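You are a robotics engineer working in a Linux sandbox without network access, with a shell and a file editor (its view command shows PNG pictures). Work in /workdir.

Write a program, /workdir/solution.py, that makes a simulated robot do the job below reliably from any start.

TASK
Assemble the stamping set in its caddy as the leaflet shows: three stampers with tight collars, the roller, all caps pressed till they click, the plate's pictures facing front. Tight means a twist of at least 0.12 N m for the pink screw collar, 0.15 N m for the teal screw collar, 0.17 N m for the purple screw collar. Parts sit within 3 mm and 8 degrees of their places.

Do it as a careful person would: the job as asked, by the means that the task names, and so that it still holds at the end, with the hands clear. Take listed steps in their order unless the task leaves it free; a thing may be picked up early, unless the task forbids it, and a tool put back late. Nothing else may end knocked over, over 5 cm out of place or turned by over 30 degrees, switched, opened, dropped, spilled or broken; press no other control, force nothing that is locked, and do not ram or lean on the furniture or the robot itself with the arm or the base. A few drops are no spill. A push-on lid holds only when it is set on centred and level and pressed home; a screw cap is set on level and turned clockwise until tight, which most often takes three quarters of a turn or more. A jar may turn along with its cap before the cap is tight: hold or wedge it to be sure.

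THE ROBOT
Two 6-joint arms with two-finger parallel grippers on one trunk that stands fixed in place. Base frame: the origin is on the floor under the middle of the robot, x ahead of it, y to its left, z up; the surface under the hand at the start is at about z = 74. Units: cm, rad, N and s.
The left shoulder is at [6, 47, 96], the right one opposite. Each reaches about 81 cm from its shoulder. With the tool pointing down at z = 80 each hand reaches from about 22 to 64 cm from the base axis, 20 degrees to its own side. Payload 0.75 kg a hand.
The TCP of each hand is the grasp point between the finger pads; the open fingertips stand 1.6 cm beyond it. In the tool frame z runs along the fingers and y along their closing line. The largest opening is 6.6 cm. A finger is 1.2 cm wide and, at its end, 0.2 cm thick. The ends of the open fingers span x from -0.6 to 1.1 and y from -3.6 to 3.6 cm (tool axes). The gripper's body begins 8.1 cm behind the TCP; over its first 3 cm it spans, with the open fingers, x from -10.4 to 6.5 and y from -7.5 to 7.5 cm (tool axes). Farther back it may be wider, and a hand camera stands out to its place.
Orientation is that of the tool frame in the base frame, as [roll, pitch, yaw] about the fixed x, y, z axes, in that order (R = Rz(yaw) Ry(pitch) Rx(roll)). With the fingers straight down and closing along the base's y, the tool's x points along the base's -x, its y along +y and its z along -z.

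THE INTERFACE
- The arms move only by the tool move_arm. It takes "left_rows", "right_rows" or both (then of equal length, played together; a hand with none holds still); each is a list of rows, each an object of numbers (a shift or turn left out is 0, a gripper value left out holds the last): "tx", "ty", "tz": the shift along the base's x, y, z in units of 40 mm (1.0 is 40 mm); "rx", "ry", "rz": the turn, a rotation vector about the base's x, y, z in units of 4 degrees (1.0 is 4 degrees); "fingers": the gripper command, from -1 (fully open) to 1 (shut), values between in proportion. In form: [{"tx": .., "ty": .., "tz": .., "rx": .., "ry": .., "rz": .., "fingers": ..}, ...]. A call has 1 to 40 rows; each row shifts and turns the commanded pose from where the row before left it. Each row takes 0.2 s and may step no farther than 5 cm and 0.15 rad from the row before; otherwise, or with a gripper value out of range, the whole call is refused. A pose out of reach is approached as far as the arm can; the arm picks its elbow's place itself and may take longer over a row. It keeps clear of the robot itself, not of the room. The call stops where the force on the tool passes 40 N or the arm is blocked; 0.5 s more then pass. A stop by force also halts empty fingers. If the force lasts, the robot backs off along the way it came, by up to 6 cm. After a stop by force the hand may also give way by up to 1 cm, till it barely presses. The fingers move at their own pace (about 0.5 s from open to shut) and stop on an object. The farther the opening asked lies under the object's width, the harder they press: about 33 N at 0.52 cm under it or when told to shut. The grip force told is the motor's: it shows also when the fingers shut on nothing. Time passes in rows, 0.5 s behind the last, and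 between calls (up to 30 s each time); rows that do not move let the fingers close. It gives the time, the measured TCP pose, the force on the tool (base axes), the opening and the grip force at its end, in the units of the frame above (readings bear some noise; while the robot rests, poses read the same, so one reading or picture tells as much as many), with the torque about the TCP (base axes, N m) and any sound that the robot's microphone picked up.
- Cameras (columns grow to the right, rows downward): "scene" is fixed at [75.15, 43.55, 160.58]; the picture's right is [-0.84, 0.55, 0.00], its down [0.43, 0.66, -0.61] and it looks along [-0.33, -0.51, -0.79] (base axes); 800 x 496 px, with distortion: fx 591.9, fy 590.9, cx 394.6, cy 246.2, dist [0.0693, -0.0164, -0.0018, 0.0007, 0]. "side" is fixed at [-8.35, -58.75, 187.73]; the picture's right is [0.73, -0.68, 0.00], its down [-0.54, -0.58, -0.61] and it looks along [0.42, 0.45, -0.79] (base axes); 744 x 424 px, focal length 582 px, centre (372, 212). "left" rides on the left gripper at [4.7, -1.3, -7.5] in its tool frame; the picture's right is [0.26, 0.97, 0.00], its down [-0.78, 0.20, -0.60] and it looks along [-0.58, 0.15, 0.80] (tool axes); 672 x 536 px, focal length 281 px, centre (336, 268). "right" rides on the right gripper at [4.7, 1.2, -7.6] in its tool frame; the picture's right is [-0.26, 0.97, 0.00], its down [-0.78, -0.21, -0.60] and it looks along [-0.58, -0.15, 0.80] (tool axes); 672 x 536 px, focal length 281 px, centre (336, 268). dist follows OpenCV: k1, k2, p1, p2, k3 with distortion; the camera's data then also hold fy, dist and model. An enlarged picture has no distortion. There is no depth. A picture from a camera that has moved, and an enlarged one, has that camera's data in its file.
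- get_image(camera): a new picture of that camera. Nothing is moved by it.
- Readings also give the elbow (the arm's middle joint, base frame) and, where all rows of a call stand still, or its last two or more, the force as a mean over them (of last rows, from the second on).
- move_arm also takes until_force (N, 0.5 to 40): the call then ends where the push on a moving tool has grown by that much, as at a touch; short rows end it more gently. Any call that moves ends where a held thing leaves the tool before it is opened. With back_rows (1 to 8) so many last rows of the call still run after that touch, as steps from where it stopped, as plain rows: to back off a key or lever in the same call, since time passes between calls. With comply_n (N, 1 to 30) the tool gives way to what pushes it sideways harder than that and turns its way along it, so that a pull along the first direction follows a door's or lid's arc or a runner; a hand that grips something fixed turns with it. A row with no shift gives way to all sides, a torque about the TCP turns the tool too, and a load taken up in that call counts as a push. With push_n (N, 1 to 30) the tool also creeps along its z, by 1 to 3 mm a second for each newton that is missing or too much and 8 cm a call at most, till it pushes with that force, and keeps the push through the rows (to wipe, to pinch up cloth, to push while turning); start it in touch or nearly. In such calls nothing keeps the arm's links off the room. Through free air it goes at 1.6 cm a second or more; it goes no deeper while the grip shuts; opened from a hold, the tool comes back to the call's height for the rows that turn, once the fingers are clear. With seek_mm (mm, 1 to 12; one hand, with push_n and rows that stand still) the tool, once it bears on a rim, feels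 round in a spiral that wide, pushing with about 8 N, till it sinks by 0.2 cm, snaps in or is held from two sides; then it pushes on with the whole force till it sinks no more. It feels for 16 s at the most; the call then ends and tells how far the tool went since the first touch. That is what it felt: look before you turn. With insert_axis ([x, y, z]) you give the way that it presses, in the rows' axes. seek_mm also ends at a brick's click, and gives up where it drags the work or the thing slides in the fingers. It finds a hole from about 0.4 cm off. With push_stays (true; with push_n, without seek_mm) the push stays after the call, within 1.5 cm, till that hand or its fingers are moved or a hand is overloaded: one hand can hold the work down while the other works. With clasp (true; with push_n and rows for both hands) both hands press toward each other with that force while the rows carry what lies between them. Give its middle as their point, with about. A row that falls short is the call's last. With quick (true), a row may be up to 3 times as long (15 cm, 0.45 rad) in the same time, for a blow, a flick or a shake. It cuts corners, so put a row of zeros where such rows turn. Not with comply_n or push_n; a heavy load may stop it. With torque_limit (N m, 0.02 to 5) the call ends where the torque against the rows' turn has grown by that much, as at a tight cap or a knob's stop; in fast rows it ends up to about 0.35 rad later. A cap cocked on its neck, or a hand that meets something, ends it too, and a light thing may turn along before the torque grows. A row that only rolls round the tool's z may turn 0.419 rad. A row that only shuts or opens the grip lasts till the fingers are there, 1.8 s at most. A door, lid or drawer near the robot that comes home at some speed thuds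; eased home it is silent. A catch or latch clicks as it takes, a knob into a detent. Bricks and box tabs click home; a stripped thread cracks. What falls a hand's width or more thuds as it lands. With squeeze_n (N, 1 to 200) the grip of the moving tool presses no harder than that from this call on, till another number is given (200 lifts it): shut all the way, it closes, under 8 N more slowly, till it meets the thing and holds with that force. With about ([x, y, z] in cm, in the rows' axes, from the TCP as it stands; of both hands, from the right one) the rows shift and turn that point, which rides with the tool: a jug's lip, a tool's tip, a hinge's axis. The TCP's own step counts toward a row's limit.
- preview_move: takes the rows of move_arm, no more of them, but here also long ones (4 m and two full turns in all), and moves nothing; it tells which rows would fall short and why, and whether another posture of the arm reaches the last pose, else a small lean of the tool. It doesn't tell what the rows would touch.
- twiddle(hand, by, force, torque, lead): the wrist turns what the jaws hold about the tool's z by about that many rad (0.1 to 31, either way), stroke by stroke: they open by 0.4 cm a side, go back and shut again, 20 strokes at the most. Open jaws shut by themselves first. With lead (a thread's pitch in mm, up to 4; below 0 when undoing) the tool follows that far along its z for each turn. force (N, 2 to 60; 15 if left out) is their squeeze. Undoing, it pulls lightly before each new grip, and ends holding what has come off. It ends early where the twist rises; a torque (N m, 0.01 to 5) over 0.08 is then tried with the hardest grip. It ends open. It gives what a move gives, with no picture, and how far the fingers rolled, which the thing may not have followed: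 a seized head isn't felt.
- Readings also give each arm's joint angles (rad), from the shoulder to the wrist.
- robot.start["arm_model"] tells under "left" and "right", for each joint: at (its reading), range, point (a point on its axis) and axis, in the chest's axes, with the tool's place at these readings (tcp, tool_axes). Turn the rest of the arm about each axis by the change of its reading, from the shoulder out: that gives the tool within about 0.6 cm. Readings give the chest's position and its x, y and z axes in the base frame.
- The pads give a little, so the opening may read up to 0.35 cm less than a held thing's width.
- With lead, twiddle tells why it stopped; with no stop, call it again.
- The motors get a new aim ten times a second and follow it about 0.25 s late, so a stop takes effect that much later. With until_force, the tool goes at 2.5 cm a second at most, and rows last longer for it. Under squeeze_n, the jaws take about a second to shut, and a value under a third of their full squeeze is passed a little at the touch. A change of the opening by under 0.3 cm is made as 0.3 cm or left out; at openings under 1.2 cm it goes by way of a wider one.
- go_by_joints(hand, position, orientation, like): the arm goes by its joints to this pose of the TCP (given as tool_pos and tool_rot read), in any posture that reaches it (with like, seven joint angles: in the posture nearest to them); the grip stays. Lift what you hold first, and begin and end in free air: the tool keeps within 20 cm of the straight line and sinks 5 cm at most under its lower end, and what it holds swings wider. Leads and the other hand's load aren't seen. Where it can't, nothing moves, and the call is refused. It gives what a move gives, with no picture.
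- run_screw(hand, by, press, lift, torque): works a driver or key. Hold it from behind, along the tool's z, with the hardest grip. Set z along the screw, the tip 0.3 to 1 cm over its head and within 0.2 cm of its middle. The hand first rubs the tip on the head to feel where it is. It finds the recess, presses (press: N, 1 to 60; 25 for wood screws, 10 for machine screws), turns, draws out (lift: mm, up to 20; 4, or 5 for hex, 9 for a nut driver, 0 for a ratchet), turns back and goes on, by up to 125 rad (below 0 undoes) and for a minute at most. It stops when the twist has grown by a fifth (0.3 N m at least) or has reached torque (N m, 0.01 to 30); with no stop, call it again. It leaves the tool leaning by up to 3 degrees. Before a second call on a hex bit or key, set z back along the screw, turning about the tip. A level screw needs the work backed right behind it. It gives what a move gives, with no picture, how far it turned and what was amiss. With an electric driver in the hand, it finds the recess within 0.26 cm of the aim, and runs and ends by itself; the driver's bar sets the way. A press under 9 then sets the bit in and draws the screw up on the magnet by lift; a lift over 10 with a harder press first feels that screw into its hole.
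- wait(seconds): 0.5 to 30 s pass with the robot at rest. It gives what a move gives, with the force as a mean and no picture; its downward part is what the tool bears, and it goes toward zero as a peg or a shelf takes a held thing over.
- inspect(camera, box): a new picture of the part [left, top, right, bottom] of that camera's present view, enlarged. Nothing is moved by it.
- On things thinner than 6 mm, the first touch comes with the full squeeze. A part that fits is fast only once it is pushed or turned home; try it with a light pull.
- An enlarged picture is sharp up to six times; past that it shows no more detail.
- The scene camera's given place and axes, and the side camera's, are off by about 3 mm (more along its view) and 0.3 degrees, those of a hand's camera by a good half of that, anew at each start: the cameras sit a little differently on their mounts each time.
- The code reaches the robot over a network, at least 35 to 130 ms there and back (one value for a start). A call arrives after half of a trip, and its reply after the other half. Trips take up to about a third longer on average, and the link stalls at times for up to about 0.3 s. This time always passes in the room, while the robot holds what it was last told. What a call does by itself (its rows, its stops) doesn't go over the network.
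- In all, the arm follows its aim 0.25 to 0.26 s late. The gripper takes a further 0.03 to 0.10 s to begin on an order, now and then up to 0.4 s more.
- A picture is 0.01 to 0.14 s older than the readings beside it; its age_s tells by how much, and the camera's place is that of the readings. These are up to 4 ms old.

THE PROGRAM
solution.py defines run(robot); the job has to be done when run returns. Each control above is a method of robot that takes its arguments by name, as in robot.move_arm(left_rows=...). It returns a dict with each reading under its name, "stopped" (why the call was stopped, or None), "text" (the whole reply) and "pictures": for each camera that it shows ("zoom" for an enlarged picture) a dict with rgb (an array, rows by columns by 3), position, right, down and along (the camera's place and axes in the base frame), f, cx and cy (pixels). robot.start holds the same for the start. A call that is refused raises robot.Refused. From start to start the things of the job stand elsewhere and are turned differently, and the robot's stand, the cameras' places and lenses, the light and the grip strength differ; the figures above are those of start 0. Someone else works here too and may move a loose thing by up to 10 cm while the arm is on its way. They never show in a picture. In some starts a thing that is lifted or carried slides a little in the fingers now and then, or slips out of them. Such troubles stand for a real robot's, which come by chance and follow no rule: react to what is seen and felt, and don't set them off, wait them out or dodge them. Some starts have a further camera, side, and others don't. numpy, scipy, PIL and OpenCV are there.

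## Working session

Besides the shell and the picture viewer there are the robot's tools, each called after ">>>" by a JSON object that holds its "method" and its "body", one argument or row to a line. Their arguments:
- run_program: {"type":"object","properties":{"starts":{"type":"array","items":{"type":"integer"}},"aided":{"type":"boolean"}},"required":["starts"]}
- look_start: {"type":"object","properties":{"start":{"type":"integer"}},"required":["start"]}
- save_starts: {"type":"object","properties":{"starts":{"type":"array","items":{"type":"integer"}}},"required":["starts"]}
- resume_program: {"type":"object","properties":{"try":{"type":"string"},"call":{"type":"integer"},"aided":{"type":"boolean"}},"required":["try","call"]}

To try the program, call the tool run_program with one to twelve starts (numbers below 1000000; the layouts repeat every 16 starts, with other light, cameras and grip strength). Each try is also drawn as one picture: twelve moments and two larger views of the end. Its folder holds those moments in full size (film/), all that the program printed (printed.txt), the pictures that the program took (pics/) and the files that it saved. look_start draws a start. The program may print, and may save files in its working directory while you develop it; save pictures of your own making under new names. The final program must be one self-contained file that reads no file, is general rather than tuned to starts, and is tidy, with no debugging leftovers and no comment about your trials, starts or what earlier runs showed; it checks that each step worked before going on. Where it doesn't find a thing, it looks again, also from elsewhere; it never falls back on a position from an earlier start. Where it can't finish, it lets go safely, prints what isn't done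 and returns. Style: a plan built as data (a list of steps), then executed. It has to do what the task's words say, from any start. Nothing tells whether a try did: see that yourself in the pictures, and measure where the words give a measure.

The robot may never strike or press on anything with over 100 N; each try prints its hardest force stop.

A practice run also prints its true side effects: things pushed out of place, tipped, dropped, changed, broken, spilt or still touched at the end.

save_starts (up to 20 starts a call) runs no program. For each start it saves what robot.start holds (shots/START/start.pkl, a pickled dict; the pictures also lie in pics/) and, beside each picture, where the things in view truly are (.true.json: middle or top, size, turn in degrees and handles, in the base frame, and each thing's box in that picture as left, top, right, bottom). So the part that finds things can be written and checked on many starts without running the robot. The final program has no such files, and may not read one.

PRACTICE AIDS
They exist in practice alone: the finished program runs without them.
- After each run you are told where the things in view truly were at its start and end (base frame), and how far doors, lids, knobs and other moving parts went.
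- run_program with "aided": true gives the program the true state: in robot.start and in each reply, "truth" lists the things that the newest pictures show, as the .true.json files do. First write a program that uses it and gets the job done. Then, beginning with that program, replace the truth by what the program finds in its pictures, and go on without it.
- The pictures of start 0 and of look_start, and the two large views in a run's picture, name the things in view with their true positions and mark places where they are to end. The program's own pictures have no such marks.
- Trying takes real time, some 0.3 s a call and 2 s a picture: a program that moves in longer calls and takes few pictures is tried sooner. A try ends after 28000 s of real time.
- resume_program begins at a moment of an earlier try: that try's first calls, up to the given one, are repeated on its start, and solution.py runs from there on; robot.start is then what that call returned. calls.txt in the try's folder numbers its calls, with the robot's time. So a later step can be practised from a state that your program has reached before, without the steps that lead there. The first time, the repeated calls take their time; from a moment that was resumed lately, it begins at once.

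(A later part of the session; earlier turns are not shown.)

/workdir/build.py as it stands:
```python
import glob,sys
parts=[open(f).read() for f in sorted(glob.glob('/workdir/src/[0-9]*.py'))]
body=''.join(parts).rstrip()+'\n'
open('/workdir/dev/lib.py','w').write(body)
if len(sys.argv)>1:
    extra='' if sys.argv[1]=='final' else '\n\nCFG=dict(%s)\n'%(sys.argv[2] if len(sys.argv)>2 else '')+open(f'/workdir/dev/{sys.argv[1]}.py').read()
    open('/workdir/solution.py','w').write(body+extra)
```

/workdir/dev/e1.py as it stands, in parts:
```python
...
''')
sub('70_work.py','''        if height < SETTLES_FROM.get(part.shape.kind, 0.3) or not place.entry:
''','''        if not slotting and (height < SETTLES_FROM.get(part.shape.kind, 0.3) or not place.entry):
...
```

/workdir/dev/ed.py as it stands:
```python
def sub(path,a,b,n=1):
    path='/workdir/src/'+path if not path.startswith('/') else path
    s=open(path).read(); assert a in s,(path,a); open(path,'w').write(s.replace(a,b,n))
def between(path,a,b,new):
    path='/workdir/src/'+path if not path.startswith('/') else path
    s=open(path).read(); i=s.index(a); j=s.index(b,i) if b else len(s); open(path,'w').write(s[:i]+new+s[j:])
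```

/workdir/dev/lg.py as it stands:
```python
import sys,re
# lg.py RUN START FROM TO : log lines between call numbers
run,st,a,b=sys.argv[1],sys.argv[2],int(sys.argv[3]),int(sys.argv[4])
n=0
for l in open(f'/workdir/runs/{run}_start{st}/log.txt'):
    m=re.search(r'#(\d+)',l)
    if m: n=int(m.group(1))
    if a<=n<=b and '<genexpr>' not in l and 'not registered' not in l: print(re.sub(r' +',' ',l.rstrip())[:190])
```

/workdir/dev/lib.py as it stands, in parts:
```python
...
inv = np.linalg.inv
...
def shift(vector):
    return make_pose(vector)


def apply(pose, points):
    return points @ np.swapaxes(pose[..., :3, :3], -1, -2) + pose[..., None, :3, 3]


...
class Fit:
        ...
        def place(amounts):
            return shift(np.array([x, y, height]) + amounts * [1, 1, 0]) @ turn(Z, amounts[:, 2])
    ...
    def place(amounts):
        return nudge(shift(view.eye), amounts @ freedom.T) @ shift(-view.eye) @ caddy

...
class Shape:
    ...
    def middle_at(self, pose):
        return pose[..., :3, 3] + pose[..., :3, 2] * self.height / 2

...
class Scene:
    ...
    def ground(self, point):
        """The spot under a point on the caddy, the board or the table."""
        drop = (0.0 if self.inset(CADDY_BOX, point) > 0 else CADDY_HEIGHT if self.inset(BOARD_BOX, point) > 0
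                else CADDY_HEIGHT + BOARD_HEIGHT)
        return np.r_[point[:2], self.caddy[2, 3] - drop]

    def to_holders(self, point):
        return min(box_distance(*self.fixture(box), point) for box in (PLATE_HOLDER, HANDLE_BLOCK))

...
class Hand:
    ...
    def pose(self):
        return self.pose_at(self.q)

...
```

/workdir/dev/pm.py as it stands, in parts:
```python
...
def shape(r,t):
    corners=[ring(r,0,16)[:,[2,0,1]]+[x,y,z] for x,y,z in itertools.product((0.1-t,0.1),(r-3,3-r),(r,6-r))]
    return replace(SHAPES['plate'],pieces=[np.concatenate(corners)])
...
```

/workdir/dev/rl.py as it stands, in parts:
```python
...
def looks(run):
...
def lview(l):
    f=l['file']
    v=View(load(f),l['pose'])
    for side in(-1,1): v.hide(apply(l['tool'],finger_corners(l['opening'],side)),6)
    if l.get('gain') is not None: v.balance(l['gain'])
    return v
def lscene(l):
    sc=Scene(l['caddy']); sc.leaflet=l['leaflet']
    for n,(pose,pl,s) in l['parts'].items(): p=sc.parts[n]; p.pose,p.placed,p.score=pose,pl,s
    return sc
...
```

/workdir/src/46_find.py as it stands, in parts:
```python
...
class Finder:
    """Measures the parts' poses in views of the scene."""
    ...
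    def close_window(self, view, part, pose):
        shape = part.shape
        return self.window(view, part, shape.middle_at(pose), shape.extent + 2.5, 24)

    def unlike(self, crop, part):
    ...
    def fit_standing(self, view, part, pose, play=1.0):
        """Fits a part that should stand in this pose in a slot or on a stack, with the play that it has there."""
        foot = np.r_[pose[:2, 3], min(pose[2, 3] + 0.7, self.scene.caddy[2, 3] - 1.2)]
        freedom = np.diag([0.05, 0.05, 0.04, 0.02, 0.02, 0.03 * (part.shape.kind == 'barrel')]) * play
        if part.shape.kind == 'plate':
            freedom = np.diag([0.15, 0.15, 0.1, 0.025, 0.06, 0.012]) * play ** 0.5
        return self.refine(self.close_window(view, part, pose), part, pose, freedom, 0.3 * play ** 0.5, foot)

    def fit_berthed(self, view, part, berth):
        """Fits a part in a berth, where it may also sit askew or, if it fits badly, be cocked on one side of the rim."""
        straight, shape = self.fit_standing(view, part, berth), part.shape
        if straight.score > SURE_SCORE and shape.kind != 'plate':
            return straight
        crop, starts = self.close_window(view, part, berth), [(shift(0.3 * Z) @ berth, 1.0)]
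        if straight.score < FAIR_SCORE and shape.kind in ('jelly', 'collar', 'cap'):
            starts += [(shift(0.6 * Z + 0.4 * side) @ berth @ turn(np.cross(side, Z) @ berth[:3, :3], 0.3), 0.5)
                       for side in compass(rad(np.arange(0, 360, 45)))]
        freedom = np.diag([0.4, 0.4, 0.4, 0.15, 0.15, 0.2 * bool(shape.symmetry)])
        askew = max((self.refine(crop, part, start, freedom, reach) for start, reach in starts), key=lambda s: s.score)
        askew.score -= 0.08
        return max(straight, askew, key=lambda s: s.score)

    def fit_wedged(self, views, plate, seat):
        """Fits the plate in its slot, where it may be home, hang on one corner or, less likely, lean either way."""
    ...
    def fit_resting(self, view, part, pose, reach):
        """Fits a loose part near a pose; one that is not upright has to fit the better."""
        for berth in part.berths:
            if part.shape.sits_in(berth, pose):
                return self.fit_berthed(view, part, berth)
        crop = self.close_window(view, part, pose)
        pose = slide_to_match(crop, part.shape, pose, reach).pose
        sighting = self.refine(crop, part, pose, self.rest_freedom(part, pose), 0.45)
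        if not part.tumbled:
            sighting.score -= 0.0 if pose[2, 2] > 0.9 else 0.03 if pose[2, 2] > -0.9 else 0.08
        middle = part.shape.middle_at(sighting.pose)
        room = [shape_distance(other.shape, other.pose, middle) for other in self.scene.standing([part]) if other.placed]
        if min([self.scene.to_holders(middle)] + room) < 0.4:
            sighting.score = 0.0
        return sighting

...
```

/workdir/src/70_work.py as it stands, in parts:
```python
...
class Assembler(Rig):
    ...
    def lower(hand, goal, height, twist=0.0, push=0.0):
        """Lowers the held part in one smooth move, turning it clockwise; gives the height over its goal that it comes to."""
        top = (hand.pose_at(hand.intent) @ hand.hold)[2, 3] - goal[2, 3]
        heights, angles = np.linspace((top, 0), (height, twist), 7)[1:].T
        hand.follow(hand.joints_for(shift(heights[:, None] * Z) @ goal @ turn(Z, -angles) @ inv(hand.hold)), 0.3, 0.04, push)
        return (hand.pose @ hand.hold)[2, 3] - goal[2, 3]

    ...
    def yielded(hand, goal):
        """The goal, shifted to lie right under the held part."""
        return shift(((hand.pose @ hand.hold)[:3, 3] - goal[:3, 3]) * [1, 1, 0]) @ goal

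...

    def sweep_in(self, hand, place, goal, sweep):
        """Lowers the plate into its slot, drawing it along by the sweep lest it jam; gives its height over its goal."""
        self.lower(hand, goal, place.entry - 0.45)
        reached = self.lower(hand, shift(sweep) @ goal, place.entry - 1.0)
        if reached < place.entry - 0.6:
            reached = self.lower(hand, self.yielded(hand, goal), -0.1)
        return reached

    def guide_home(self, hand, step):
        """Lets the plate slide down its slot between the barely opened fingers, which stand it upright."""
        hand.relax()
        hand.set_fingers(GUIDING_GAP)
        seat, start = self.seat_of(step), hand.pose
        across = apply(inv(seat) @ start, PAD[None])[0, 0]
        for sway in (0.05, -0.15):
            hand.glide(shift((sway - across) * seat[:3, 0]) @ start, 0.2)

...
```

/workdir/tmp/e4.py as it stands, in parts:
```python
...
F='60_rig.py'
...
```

```bash
cd /workdir/dev && python - <<'E'
from ed import *
between('70_work.py','    def sweep_in(','    def guide_home','''    def sweep_in(self, hand, place, goal, sweep):
        """Lowers the plate into its slot, drawing it along by the sweep lest it jam; gives its height over its goal.

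        If it touches too early, it hangs lower than the camera, which sees it edge on, can tell.
        """
        early = self.lower(hand, goal, place.entry - 0.45) - (place.entry - 0.3)
        reached = self.lower(hand, shift(sweep) @ goal, place.entry - 1.0)
        if reached < place.entry - 0.6:
            return self.lower(hand, self.yielded(hand, goal), -0.1)
        if early > 0.22:
            hand.hold = inv(hand.pose) @ shift(-early * Z) @ hand.pose @ hand.hold
        return reached

''')
sub('46_find.py',"""        if min([self.scene.to_holders(middle)] + room) < 0.4:
""","""        floats = apply(sighting.pose, part.shape.points)[:, 2].min() > self.scene.ground(middle)[2] + 1.5
        if floats or min([self.scene.to_holders(middle)] + room) < 0.4:
""")
E
cd .. && python build.py && cd dev && cat > qf.py <<'E'
from rl import *
L=looks('056_start2013')
for l in L:
    if l['n'] in (1180,1184,1500,1540,1608,1654,1714,1721,1725):
        v=lview(l); sc=lscene(l); p=sc.parts['plate']; F=Finder(sc); t=l['truth']['plate']
        b=p.berths[0]; o=[]
        for s in (F.fit_standing(v,p,b),F.fit_berthed(v,p,b),F.fit_wedged([v],p,b)):
            o.append('s%.2f %s tilt %.0f,%.0f/%d'%(s.score,p.shape.middle_at(s.pose)-l['off']-t['centre'],*np.degrees(s.pose[:2,2]),t['tilt']))
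        print(l['n'],l['hand'],' | '.join(o))
E
python qf.py; grep -n "def leaning_in_slot" -A8 ../src/*.py
```

```text
1180 right s0.97 [ 0.33 -0.18 -0.04] tilt 3,-1/5 | s0.97 [ 0.33 -0.18 -0.04] tilt 3,-1/5 | s0.97 [ 0.33 -0.18 -0.04] tilt 3,-1/5
1184 right s0.95 [ 0.19 -0.11  0.03] tilt 5,-2/5 | s0.95 [ 0.19 -0.11  0.03] tilt 5,-2/5 | s0.95 [ 0.19 -0.11  0.03] tilt 5,-2/5
1500 right s0.93 [ 0.11 -0.26 -0.49] tilt 4,-1/14 | s0.93 [ 0.11 -0.26 -0.49] tilt 4,-1/14 | s0.95 [ 0.13 -0.29 -0.08] tilt 5,-9/14
1540 right s0.90 [ 0.11 -0.27 -0.5 ] tilt 4,-2/14 | s0.90 [ 0.11 -0.27 -0.5 ] tilt 4,-2/14 | s0.96 [ 0.13 -0.36 -0.09] tilt 5,-9/14
1608 left s0.93 [ 0.1  -0.12 -0.44] tilt 4,-1/14 | s0.93 [ 0.1  -0.12 -0.44] tilt 4,-1/14 | s0.96 [ 0.1  -0.24 -0.13] tilt 5,-8/14
1654 left s0.93 [ 0.09 -0.12 -0.43] tilt 4,-1/14 | s0.93 [ 0.09 -0.12 -0.43] tilt 4,-1/14 | s0.95 [ 0.1  -0.25 -0.13] tilt 5,-9/14
1714 right s0.92 [ 0.12 -0.31 -0.52] tilt 3,-3/14 | s0.92 [ 0.12 -0.31 -0.52] tilt 3,-3/14 | s0.97 [ 0.19 -0.38 -0.08] tilt 4,-9/14
1721 right s0.92 [ 0.09 -0.33 -0.48] tilt 4,-2/14 | s0.92 [ 0.09 -0.33 -0.48] tilt 4,-2/14 | s0.97 [ 0.12 -0.41 -0.09] tilt 5,-8/14
1725 right s0.92 [ 0.09 -0.34 -0.47] tilt 4,-2/14 | s0.92 [ 0.09 -0.34 -0.47] tilt 4,-2/14 | s0.97 [ 0.15 -0.4  -0.06] tilt 4,-8/14
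../src/35_caddy.py:13:def leaning_in_slot(seat, lean, depth):
../src/35_caddy.py-14-    """The plate's pose when it is only this deep in its slot and leans toward the robot by so many degrees."""
../src/35_caddy.py-15-    return seat @ shift((SLOT_DEPTH - depth) * Z) @ turn(Y, -rad(lean))
../src/35_caddy.py-16-
../src/35_caddy.py-17-
../src/35_caddy.py-18-def side_points(middle, normal, distance, half_length, count):
../src/35_caddy.py-19-    """Points along a straight side, each with that side's normal."""
../src/35_caddy.py-20-    places = np.linspace(-half_length, half_length, count)[:, None] * np.cross(Z, normal)
../src/35_caddy.py-21-    return np.c_[np.r_[middle, 0] + normal * distance + places, np.tile(normal, (count, 1))]
```

```bash
cd /workdir/dev && python - <<'E'
from ed import *
sub('46_find.py',"""        straight, shape = self.fit_standing(view, part, berth), part.shape
""","""        shape = part.shape
        straight = self.fit_wedged([view], part, berth) if shape.kind == 'plate' and part.tumbled else self.fit_standing(view, part, berth)
""")
E
cd .. && python build.py && cd dev && python lg.py 056 2007 120 200 | cut -c1-190 | tail -32; echo ......; python lg.py 056 2016 1040 1110 | cut -c1-190 | tail -32
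```

```text
 #123 held s0.74 sup0.71 w4.05 foot [ 2.07 -0.04 4.99] err [-0.04 0.07 0.06] tilt 1/1 dyaw -0
 #132 held s0.74 sup0.67 w4.05 foot [ 2.08 -0.04 4.99] err [-0.01 0.08 0.12] tilt 0/1 dyaw -0
 #132 insert from [ 0.01 -0.03 1.92] [-0.1 0. -0.1] true [ 0.01 -0.11 1.8 ]
 #135 INS purple barrel seat 0.09 F [ 1. -0. 7.] | -3 d3,3 | -4 d-0,-1 | 19 d1,1
 #140 measure_seated purple barrel s0.65 sup0.53 moved [-0.02 0.03 0.03] err [-0.01 0.03 0.03] tilt 1/0 dyaw -0
 => truth [46.6, -15.3, 78.2] tilt 0 yaw -30.0 off seat [ 0.01 -0.01 -0. ]
STEP 1 put teal barrel #140 t207
 grasp right tilt 24 az 94 camz -0.4 q [ 0.42 0.98 0.92 0.42 1.08 -1.36] h4.4 rise 2.4 1 0.2s
 #146 locate s0.85 [ 57.65 -14.54 77.47] err [0.05 0.39 0.07] tilt 1/0 dyaw -1
 grasp right tilt 21 az 93 camz -0.4 q [ 0.46 1. 0.86 0.35 1.11 -1.29] h4.4 rise 2.3 1 0.2s
 #150 locate s0.85 [ 57.64 -14.67 77.53] err [0.05 0.26 0.13] tilt 1/0 dyaw 2
 land 2 [0.11 0.21 0.36] trim [-1. 7. 1. -2. 3. 0.]
 #156 down [-0.07 0.06 -0.26] [ 0.45 1. 0.87 0.36 1.11 -1.3 ] F [-4. -1.6 2.9]
 #158 held s0.81 sup0.75 w3.22 foot [2.15 0.01 4.57] err [0.07 0.2 0.18] tilt 1/0 dyaw 0
 #160 held s0.81 sup0.75 w3.22 foot [2.12 0.01 4.59] err [0.1 0.25 0.22] tilt 0/1 dyaw -0
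 place seat right tilt 23 az -15 camz -0.4 q [ 0.91 0.8 1.25 -0.48 0.93 1.42]
 #165 held s0.76 sup0.72 w3.22 foot [2.18 0. 4.56] err [ 0.09 -0.09 0.04] tilt 1/1 dyaw -0
 #174 held s0.72 sup0.68 w3.22 foot [ 2.2 -0. 4.52] err [ 0.09 -0.02 0.03] tilt 0/1 dyaw -0
 #174 insert from [-0.03 -0.01 2.23] [ 0.3 0.2 -0.1] true [-0.11 -0.01 2.2 ]
 #176 INS teal barrel seat 1.19 F [-13. -16. 14.] | 14 d13,5 | 94 d25,-1
 #181 measure_seated teal barrel s0.77 sup0.80 moved [0.06 0.08 0.52] err [ 0.01 -0.1 -0.13] tilt 10/10 dyaw 1
 #187 inspect True [40.88 -6.19 93.94]
 #187 measure_seated teal barrel s0.80 sup0.85 moved [0.06 0.13 0.41] err [ 0. -0.06 -0.23] tilt 11/10 dyaw 1
 TROUBLE #187 the teal barrel does not sit right
......
 #1044 held s0.96 sup0.98 w3.60 foot [ 0.86 -0.01 1.95] err [ 0.05 0.04 -0.04] tilt 1/1
 #1046 held s0.94 sup0.92 w3.60 foot [ 0.85 -0.02 1.96] err [0.01 0.05 0.04] tilt 1/2
 place seat left tilt 22 az -64 camz -0.4 q [-0.74 0.93 0.89 -0.18 0.94 0.5 ]
 #1051 held s0.94 sup0.98 w3.60 foot [ 0.88 -0.02 1.99] err [ 0.22 -0.05 0.05] tilt 1/1
 #1051 stray teal collar s0.85 sup0.85 moved [ 0.03 -0.1 0. ] err [ 0.15 -0.1 0. ] tilt 1/0
 #1060 held s0.91 sup0.88 w3.60 foot [ 0.89 -0.02 1.98] err [ 0.14 -0.04 0.05] tilt 0/1
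 #1060 stray teal collar s0.91 sup0.87 moved [ 0.04 -0.11 0.01] err [ 0.17 -0.12 0.01] tilt 1/0
 #1069 held s0.87 sup0.82 w3.60 foot [ 0.9 -0.02 1.98] err [ 0.12 -0.08 0.05] tilt 0/1
 #1069 stray teal collar s0.88 sup0.82 moved [ 0.04 -0.12 0.01] err [ 0.16 -0.13 0.01] tilt 1/0
 #1069 insert from [0. 0.01 1.39] [-0.1 0.1 -0.5] true [-0.12 0.09 1.33]
 #1071 INS teal cap seat 0.28 F [ 4. -4. 6.] | 3 d9,-2 | 38 d27,-25
 #1076 measure_seated teal cap s0.84 sup0.87 moved [ 0.26 -0.15 0.22] err [ 0.15 -0.02 0.07] tilt 11/9
 #1082 inspect True [43.64 1.15 94.37]
 #1082 measure_seated teal cap s0.83 sup0.89 moved [ 0.28 -0.14 0.18] err [ 0.12 -0.02 0.04] tilt 9/9
 TROUBLE #1082 the teal cap does not sit right
 #1101 survey 1s caddy [53.98 -2.51 77.2 ] leaflet [71.12 -8.37]
STEP 16 put pink cap #1101 t1651
 grasp right tilt 45 az 121 camz -0.7 q [ 0.14 0.64 1.94 0.8 1.1 -2.54] h1.3 rise 2.3 1 0.6s
 #1107 locate s0.97 [ 37.73 -29.91 75.8 ] err [-0.05 0.11 -0. ] tilt 0/0
 grasp right tilt 45 az 118 camz -0.7 q [ 0.13 0.64 1.95 0.82 1.08 -2.53] h1.3 rise 2.3 1 0.6s
```

```bash
cd /workdir/dev && python lg.py 056 2006 55 150 | cut -c1-190 | tail -36; echo ......; python lg.py 056 2027 55 100 | cut -c1-190 | tail -22; echo; for s in 2006 2007 199 2012 2013 2014 2015 2016 2019 2020 2022 2027; do echo $s $(grep -c "place rest" ../runs/056_start$s/log.txt) $(grep -c "INS.*seat" ../runs/056_start$s/log.txt) $(grep -c MOVED ../runs/056_start$s/log.txt) $(grep -c "not registered" ../runs/056_start$s/log.txt); done
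```

```text
 #61 survey 141s caddy [53.71 -2.36 77.2 ] leaflet [71.68 -3.05]
 teal barrel [68.66 21.56 75.6 ] s0.81 az -11 err [-0.05 -0.08 -0. ] tilt 87/88
 handle [ 70.81 -32.1 75.92] s0.90 az -9 err [0.1 0.16 0.02] tilt 80/80
STEP 1 put teal barrel #61 t70
 grasp left tilt 40 az -10 camz -0.6 q [-0.41 1.13 0.84 0.31 0.57 -0.39] h4.4 rise 3.3 66 36.7s
 #67 locate s0.81 [68.98 21.58 75.55] err [ 0.27 -0.06 -0.05] tilt 88/88
 grasp left tilt 40 az -10 camz -0.6 q [-0.41 1.15 0.8 0.29 0.6 -0.37] h4.4 rise 3.3 66 0.1s
 #71 locate s0.81 [68.99 21.54 75.54] err [ 0.28 -0.11 -0.06] tilt 88/88
 #77 down [ 0.12 -0.07 0.42] [-0.41 1.15 0.79 0.27 0.6 -0.35] F [-7. 3.2 4.6]
 #79 held s0.58 sup0.47 w3.23 foot [ 4.35 0.15 -1.46] err [ 0.43 0.04 -0.09] tilt 85/87
 #81 held s0.71 sup0.66 w3.23 foot [ 4.31 0.1 -1.46] err [ 0.42 -0.07 -0.16] tilt 86/87
 place rest [36.82 21.34 76.29] up [0.5 0.86 0.05] v10.8 left tilt 39 az 60 camz -0.6 q [-0.86 0.66 1.77 0.72 1.16 -2.34]
 #86 held s0.81 sup0.76 w3.23 foot [ 4.31 0.07 -1.53] err [ 0.07 0.21 -0.05] tilt 88/89
 #89 held s0.80 sup0.72 w3.23 foot [ 4.32 0.04 -1.59] err [0.08 0.08 0.01] tilt 87/88
 #89 insert from [ 0.07 -0.08 0.59] [-0.3 -0. 0.3] true [-0.02 -0.15 0.57]
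 #90 INS teal barrel rest -0.01 F [-4. 5. 5.] | 9 d12,4
 grasp left tilt 42 az -120 camz 0.7 q [-0.21 0.69 1.79 -0.8 1.15 -0.67] h4.4 rise 3.3 66 0.1s
 #99 locate s0.85 [38.14 23.4 76.49] err [-0.06 -0.04 0.09] tilt 86/88
 grasp left tilt 41 az -119 camz 0.7 q [-0.22 0.68 1.8 -0.8 1.13 -0.69] h4.4 rise 3.3 66 0.1s
 #103 locate s0.85 [38.13 23.39 76.52] err [-0.08 -0.06 0.12] tilt 86/88
 #109 held s0.92 sup0.92 w3.23 foot [3.69 0.13 3.85] err [ 0. -0.12 0.1 ] tilt 87/87
 #111 held s0.78 sup0.63 w3.23 foot [3.66 0.13 3.88] err [-0.03 -0.05 0.07] tilt 87/87
 place seat left tilt 46 az 1 camz -0.7 q [-0.95 0.99 1.02 0.91 0.9 -1.49]
 #116 held s0.72 sup0.61 w3.23 foot [3.69 0.18 3.91] err [ 0.05 -0. 0.16] tilt 0/1 dyaw 1
 #125 held s0.71 sup0.60 w3.23 foot [3.83 0.11 4.12] err [ 0.04 -0.07 0.16] tilt 1/2 dyaw -1
 #134 held s0.67 sup0.51 w3.23 foot [4.11 0.08 4.46] slide 0.7 err [0.04 0. 0.18] tilt 0/2 dyaw -2
 place rest [36.86 21.13 76.33] up [0.49 0.87 0.08] v100.0 left tilt 41 az -111 camz 0.6 q [-0.2 0.64 1.88 -0.88 1.05 -0.56]
 #140 held s0.86 sup0.79 w3.23 foot [4.1 0.07 4.47] slide 0.7 err [-0.12 -0.01 -0.01] tilt 86/85
 land 1 [ 0.2 -0.11 0.18] trim [ 1. -1. 3. 0. -2. -1.]
 #143 held s0.88 sup0.84 w3.23 foot [4.1 0.07 4.39] slide 0.7 err [-0.05 -0.02 -0.01] tilt 86/85
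 #143 insert from [ 0.22 -0.06 0.69] [-0.1 0.6 0. ] true [ 0.28 -0.04 0.68]
 #144 INS teal barrel rest 0.11 F [-0. 0. 4.] | 21 d18,-2
 TROUBLE #144 the teal barrel has slid in the fingers
......
 #61 survey 143s caddy [53.46 -2.28 77.2 ] leaflet [69.46 -8.88]
 pink barrel [67.72 21.25 75.27] s0.90 az 4 err [ 0.06 -0.07 0.07] tilt 85/87
 teal barrel [68.55 15.3 75.59] s0.76 az 2 err [ 0.29 -0.12 -0.01] tilt 87/87
STEP 1 put teal barrel #61 t70
 grasp left tilt 43 az -15 camz 0.6 q [-0.51 1.18 0.78 0.39 0.5 2.22] h4.4 rise 3.3 66 36.1s
 #67 locate s0.76 [68.63 15.17 75.57] err [ 0.38 -0.25 -0.03] tilt 88/87
 grasp left tilt 36 az -0 camz 0.6 q [-0.58 1.15 0.77 0.52 0.77 2.23] h0.9 skew 1 rise 3.5 66 11.3s
 #73 locate s0.78 [68.59 15.23 75.58] err [ 0.34 -0.19 -0.02] tilt 89/87
 land 2 [ 0.18 -0.04 0.28] trim [-0. 6. 3. -0. 3. -1.]
 TROUBLE #78 the fingers have met something on the way down
 #97 survey 6s caddy [53.46 -2.28 77.2 ] leaflet [69.46 -8.88]
 pink barrel [67.72 21.25 75.27] s0.84 az 4 err [ 0.06 -0.07 0.07] tilt 85/87
 teal barrel [68.33 15.25 75.63] s0.70 az 1 err [ 0.07 -0.16 0.03] tilt 86/87
STEP 2 put pink barrel #97 t145
 grasp left tilt 35 az 3 camz 0.6 q [-0.48 1.15 0.79 0.49 0.74 2.28] h4.4 rise 3.0 66 14.9s

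2006 3 17 5 95
2007 1 18 0 62
199 1 16 3 57
2012 2 17 0 83
2013 8 24 1 134
2014 1 17 0 83
2015 0 16 2 65
2016 0 21 3 62
2019 0 21 3 78
2020 0 16 3 58
2022 2 18 0 80
2027 2 22 7 96
```

```bash
cd /workdir && python build.py final && python dev/unused.py; awk '{ if (length($0)>132) print FILENAME": "FNR": "length($0) }' solution.py; wc -l solution.py
```

```text
139 25
['    """A fitted pose, how well it explains the picture in all, and the share of its edges that showed."""']
solution.py: 804: 134
solution.py: 1136: 135
solution.py: 1206: 139
solution.py: 1221: 134
solution.py: 1793: 138
solution.py: 2040: 136
2763 solution.py
```

```bash
cd /workdir && for n in 804 1136 1206 1221 1793 2040; do sed -n "$((n-1)),$((n+1))p" solution.py; echo --; done; awk 'length($0)>128' solution.py | wc -l
```

```text
    body = np.r_[frustum(0.02, radius, height - 0.12), ring(radius - 0.13, height)]
    grips = [Grip(h, 2 * radius, 2 * abs(h - 0.65 * height)) for h in (1.05, 1.3)] + [Grip(0.45 * height, 2 * radius, 2.0, short=0.3)]
    return Shape('cap', colour, height, [body], [(0.02, bore, -1)], grips, (0, 90, 180))
--
        if part.shape.kind == 'barrel':
            crop.hide(apply(self.scene.caddy, np.r_[SOCKETS[colour], 0] + ring(SOCKET_SIZES[colour] * 1.15, 0, 6, np.pi / 6)), 1, mask)
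        return mask
--
        shape = part.shape
        straight = self.fit_wedged([view], part, berth) if shape.kind == 'plate' and part.tumbled else self.fit_standing(view, part, berth)
        if straight.score > SURE_SCORE and shape.kind != 'plate':
--
        upright = [seat] + [seat @ shift(corner) @ turn(X, -0.05 * corner[1]) @ shift(-corner) for corner in (-3 * Y, 3 * Y)]
        leaning = [leaning_in_slot(seat, side * lean, depth) for side in (-1, 1) for lean, depth in ((9, 1.0), (20, 0.7), (34, 0.55))]
        views = self.best_views(views, plate.shape, seat)
--
                best = costs.argmin()
                options.append((costs[best], Grasp(hand, tools[best], replace(grip, height=heights[best], skew=skews[best]), rise, True)))
            cost, grasp = min(options, key=lambda option: option[0], default=(np.inf, None))
--
        fit = fit_caddy(view, self.scene.caddy, freedom, self.free_of_parts(view))
        slid = fit.count > 45 and fit.support > SURE_SUPPORT and norm(twist_to(fit.pose, self.scene.caddy) * [1, 1, 0, 0, 0, 12]) > 0.25
        if slid:
--
16
```

```bash
cd /workdir && grep -nE '^.{129,}$' src/*.py
```

```text
src/40_parts.py:57:        return norm(self.middle_at(first) - self.middle_at(second)) < 1.5 and first[:3, 2] @ second[:3, 2] > np.cos(rad(most_tilt))
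src/40_parts.py:101:    grips = [Grip(h, 2 * radius, 2 * abs(h - 0.65 * height)) for h in (1.05, 1.3)] + [Grip(0.45 * height, 2 * radius, 2.0, short=0.3)]
src/46_find.py:121:            crop.hide(apply(self.scene.caddy, np.r_[SOCKETS[colour], 0] + ring(SOCKET_SIZES[colour] * 1.15, 0, 6, np.pi / 6)), 1, mask)
src/46_find.py:191:        straight = self.fit_wedged([view], part, berth) if shape.kind == 'plate' and part.tumbled else self.fit_standing(view, part, berth)
src/46_find.py:206:        leaning = [leaning_in_slot(seat, side * lean, depth) for side in (-1, 1) for lean, depth in ((9, 1.0), (20, 0.7), (34, 0.55))]
src/46_find.py:280:        peaks = (blobs == cv2.dilate(blobs, np.ones((5 * fineness, 5 * fineness)))) & (blobs > (0.05 if colour == 'blue' else 0.14))
src/46_find.py:302:        return max(self.fit_standing(view, part, part.pose, 2.0).score for view in self.best_views(views, part.shape, part.pose))
src/55_planner.py:193:                heights, rise = grip.height + (shape.height / 2 - grip.height) * np.abs(skews) / rad(100), self.rise(place, grip)
src/55_planner.py:195:                costs = station_cost(self.scene, hand, tools, FULL_OPENING, rise, stack, self.part, True) + (skews / MOST_SKEW) ** 2
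src/55_planner.py:197:                options.append((costs[best], Grasp(hand, tools[best], replace(grip, height=heights[best], skew=skews[best]), rise, True)))
src/55_planner.py:208:        squared = shift(pad) @ turn(unit(np.cross(grasp.tool[:3, 1], part.pose[:3, 2])), grasp.grip.skew) @ shift(-pad) @ part.pose
src/60_rig.py:168:        slid = fit.count > 45 and fit.support > SURE_SUPPORT and norm(twist_to(fit.pose, self.scene.caddy) * [1, 1, 0, 0, 0, 12]) > 0.25
src/60_rig.py:279:            starts = [shift(drop * falling) @ pose for drop in np.arange(0, 2.1, 0.4) for pose in nodded(np.arange(-4, 5) * 0.15)]
src/70_work.py:194:            if attempt and norm(error[:2]) < 0.06 * loosely and abs(error[2]) < 0.2 * loosely and norm(error[3:]) < 0.03 * loosely:
src/70_work.py:275:        aim = nudge(goal, np.r_[beyond * ahead + left * np.cross(Z, ahead) - sweep / 2, spin * Z * (part.shape.kind == 'barrel')])
src/70_work.py:510:                self.push_down(apply(plate.pose, 2.2 * ends + plate.shape.height * Z)[heights.argmax()], FINGER_END, [force], 0.5)
```

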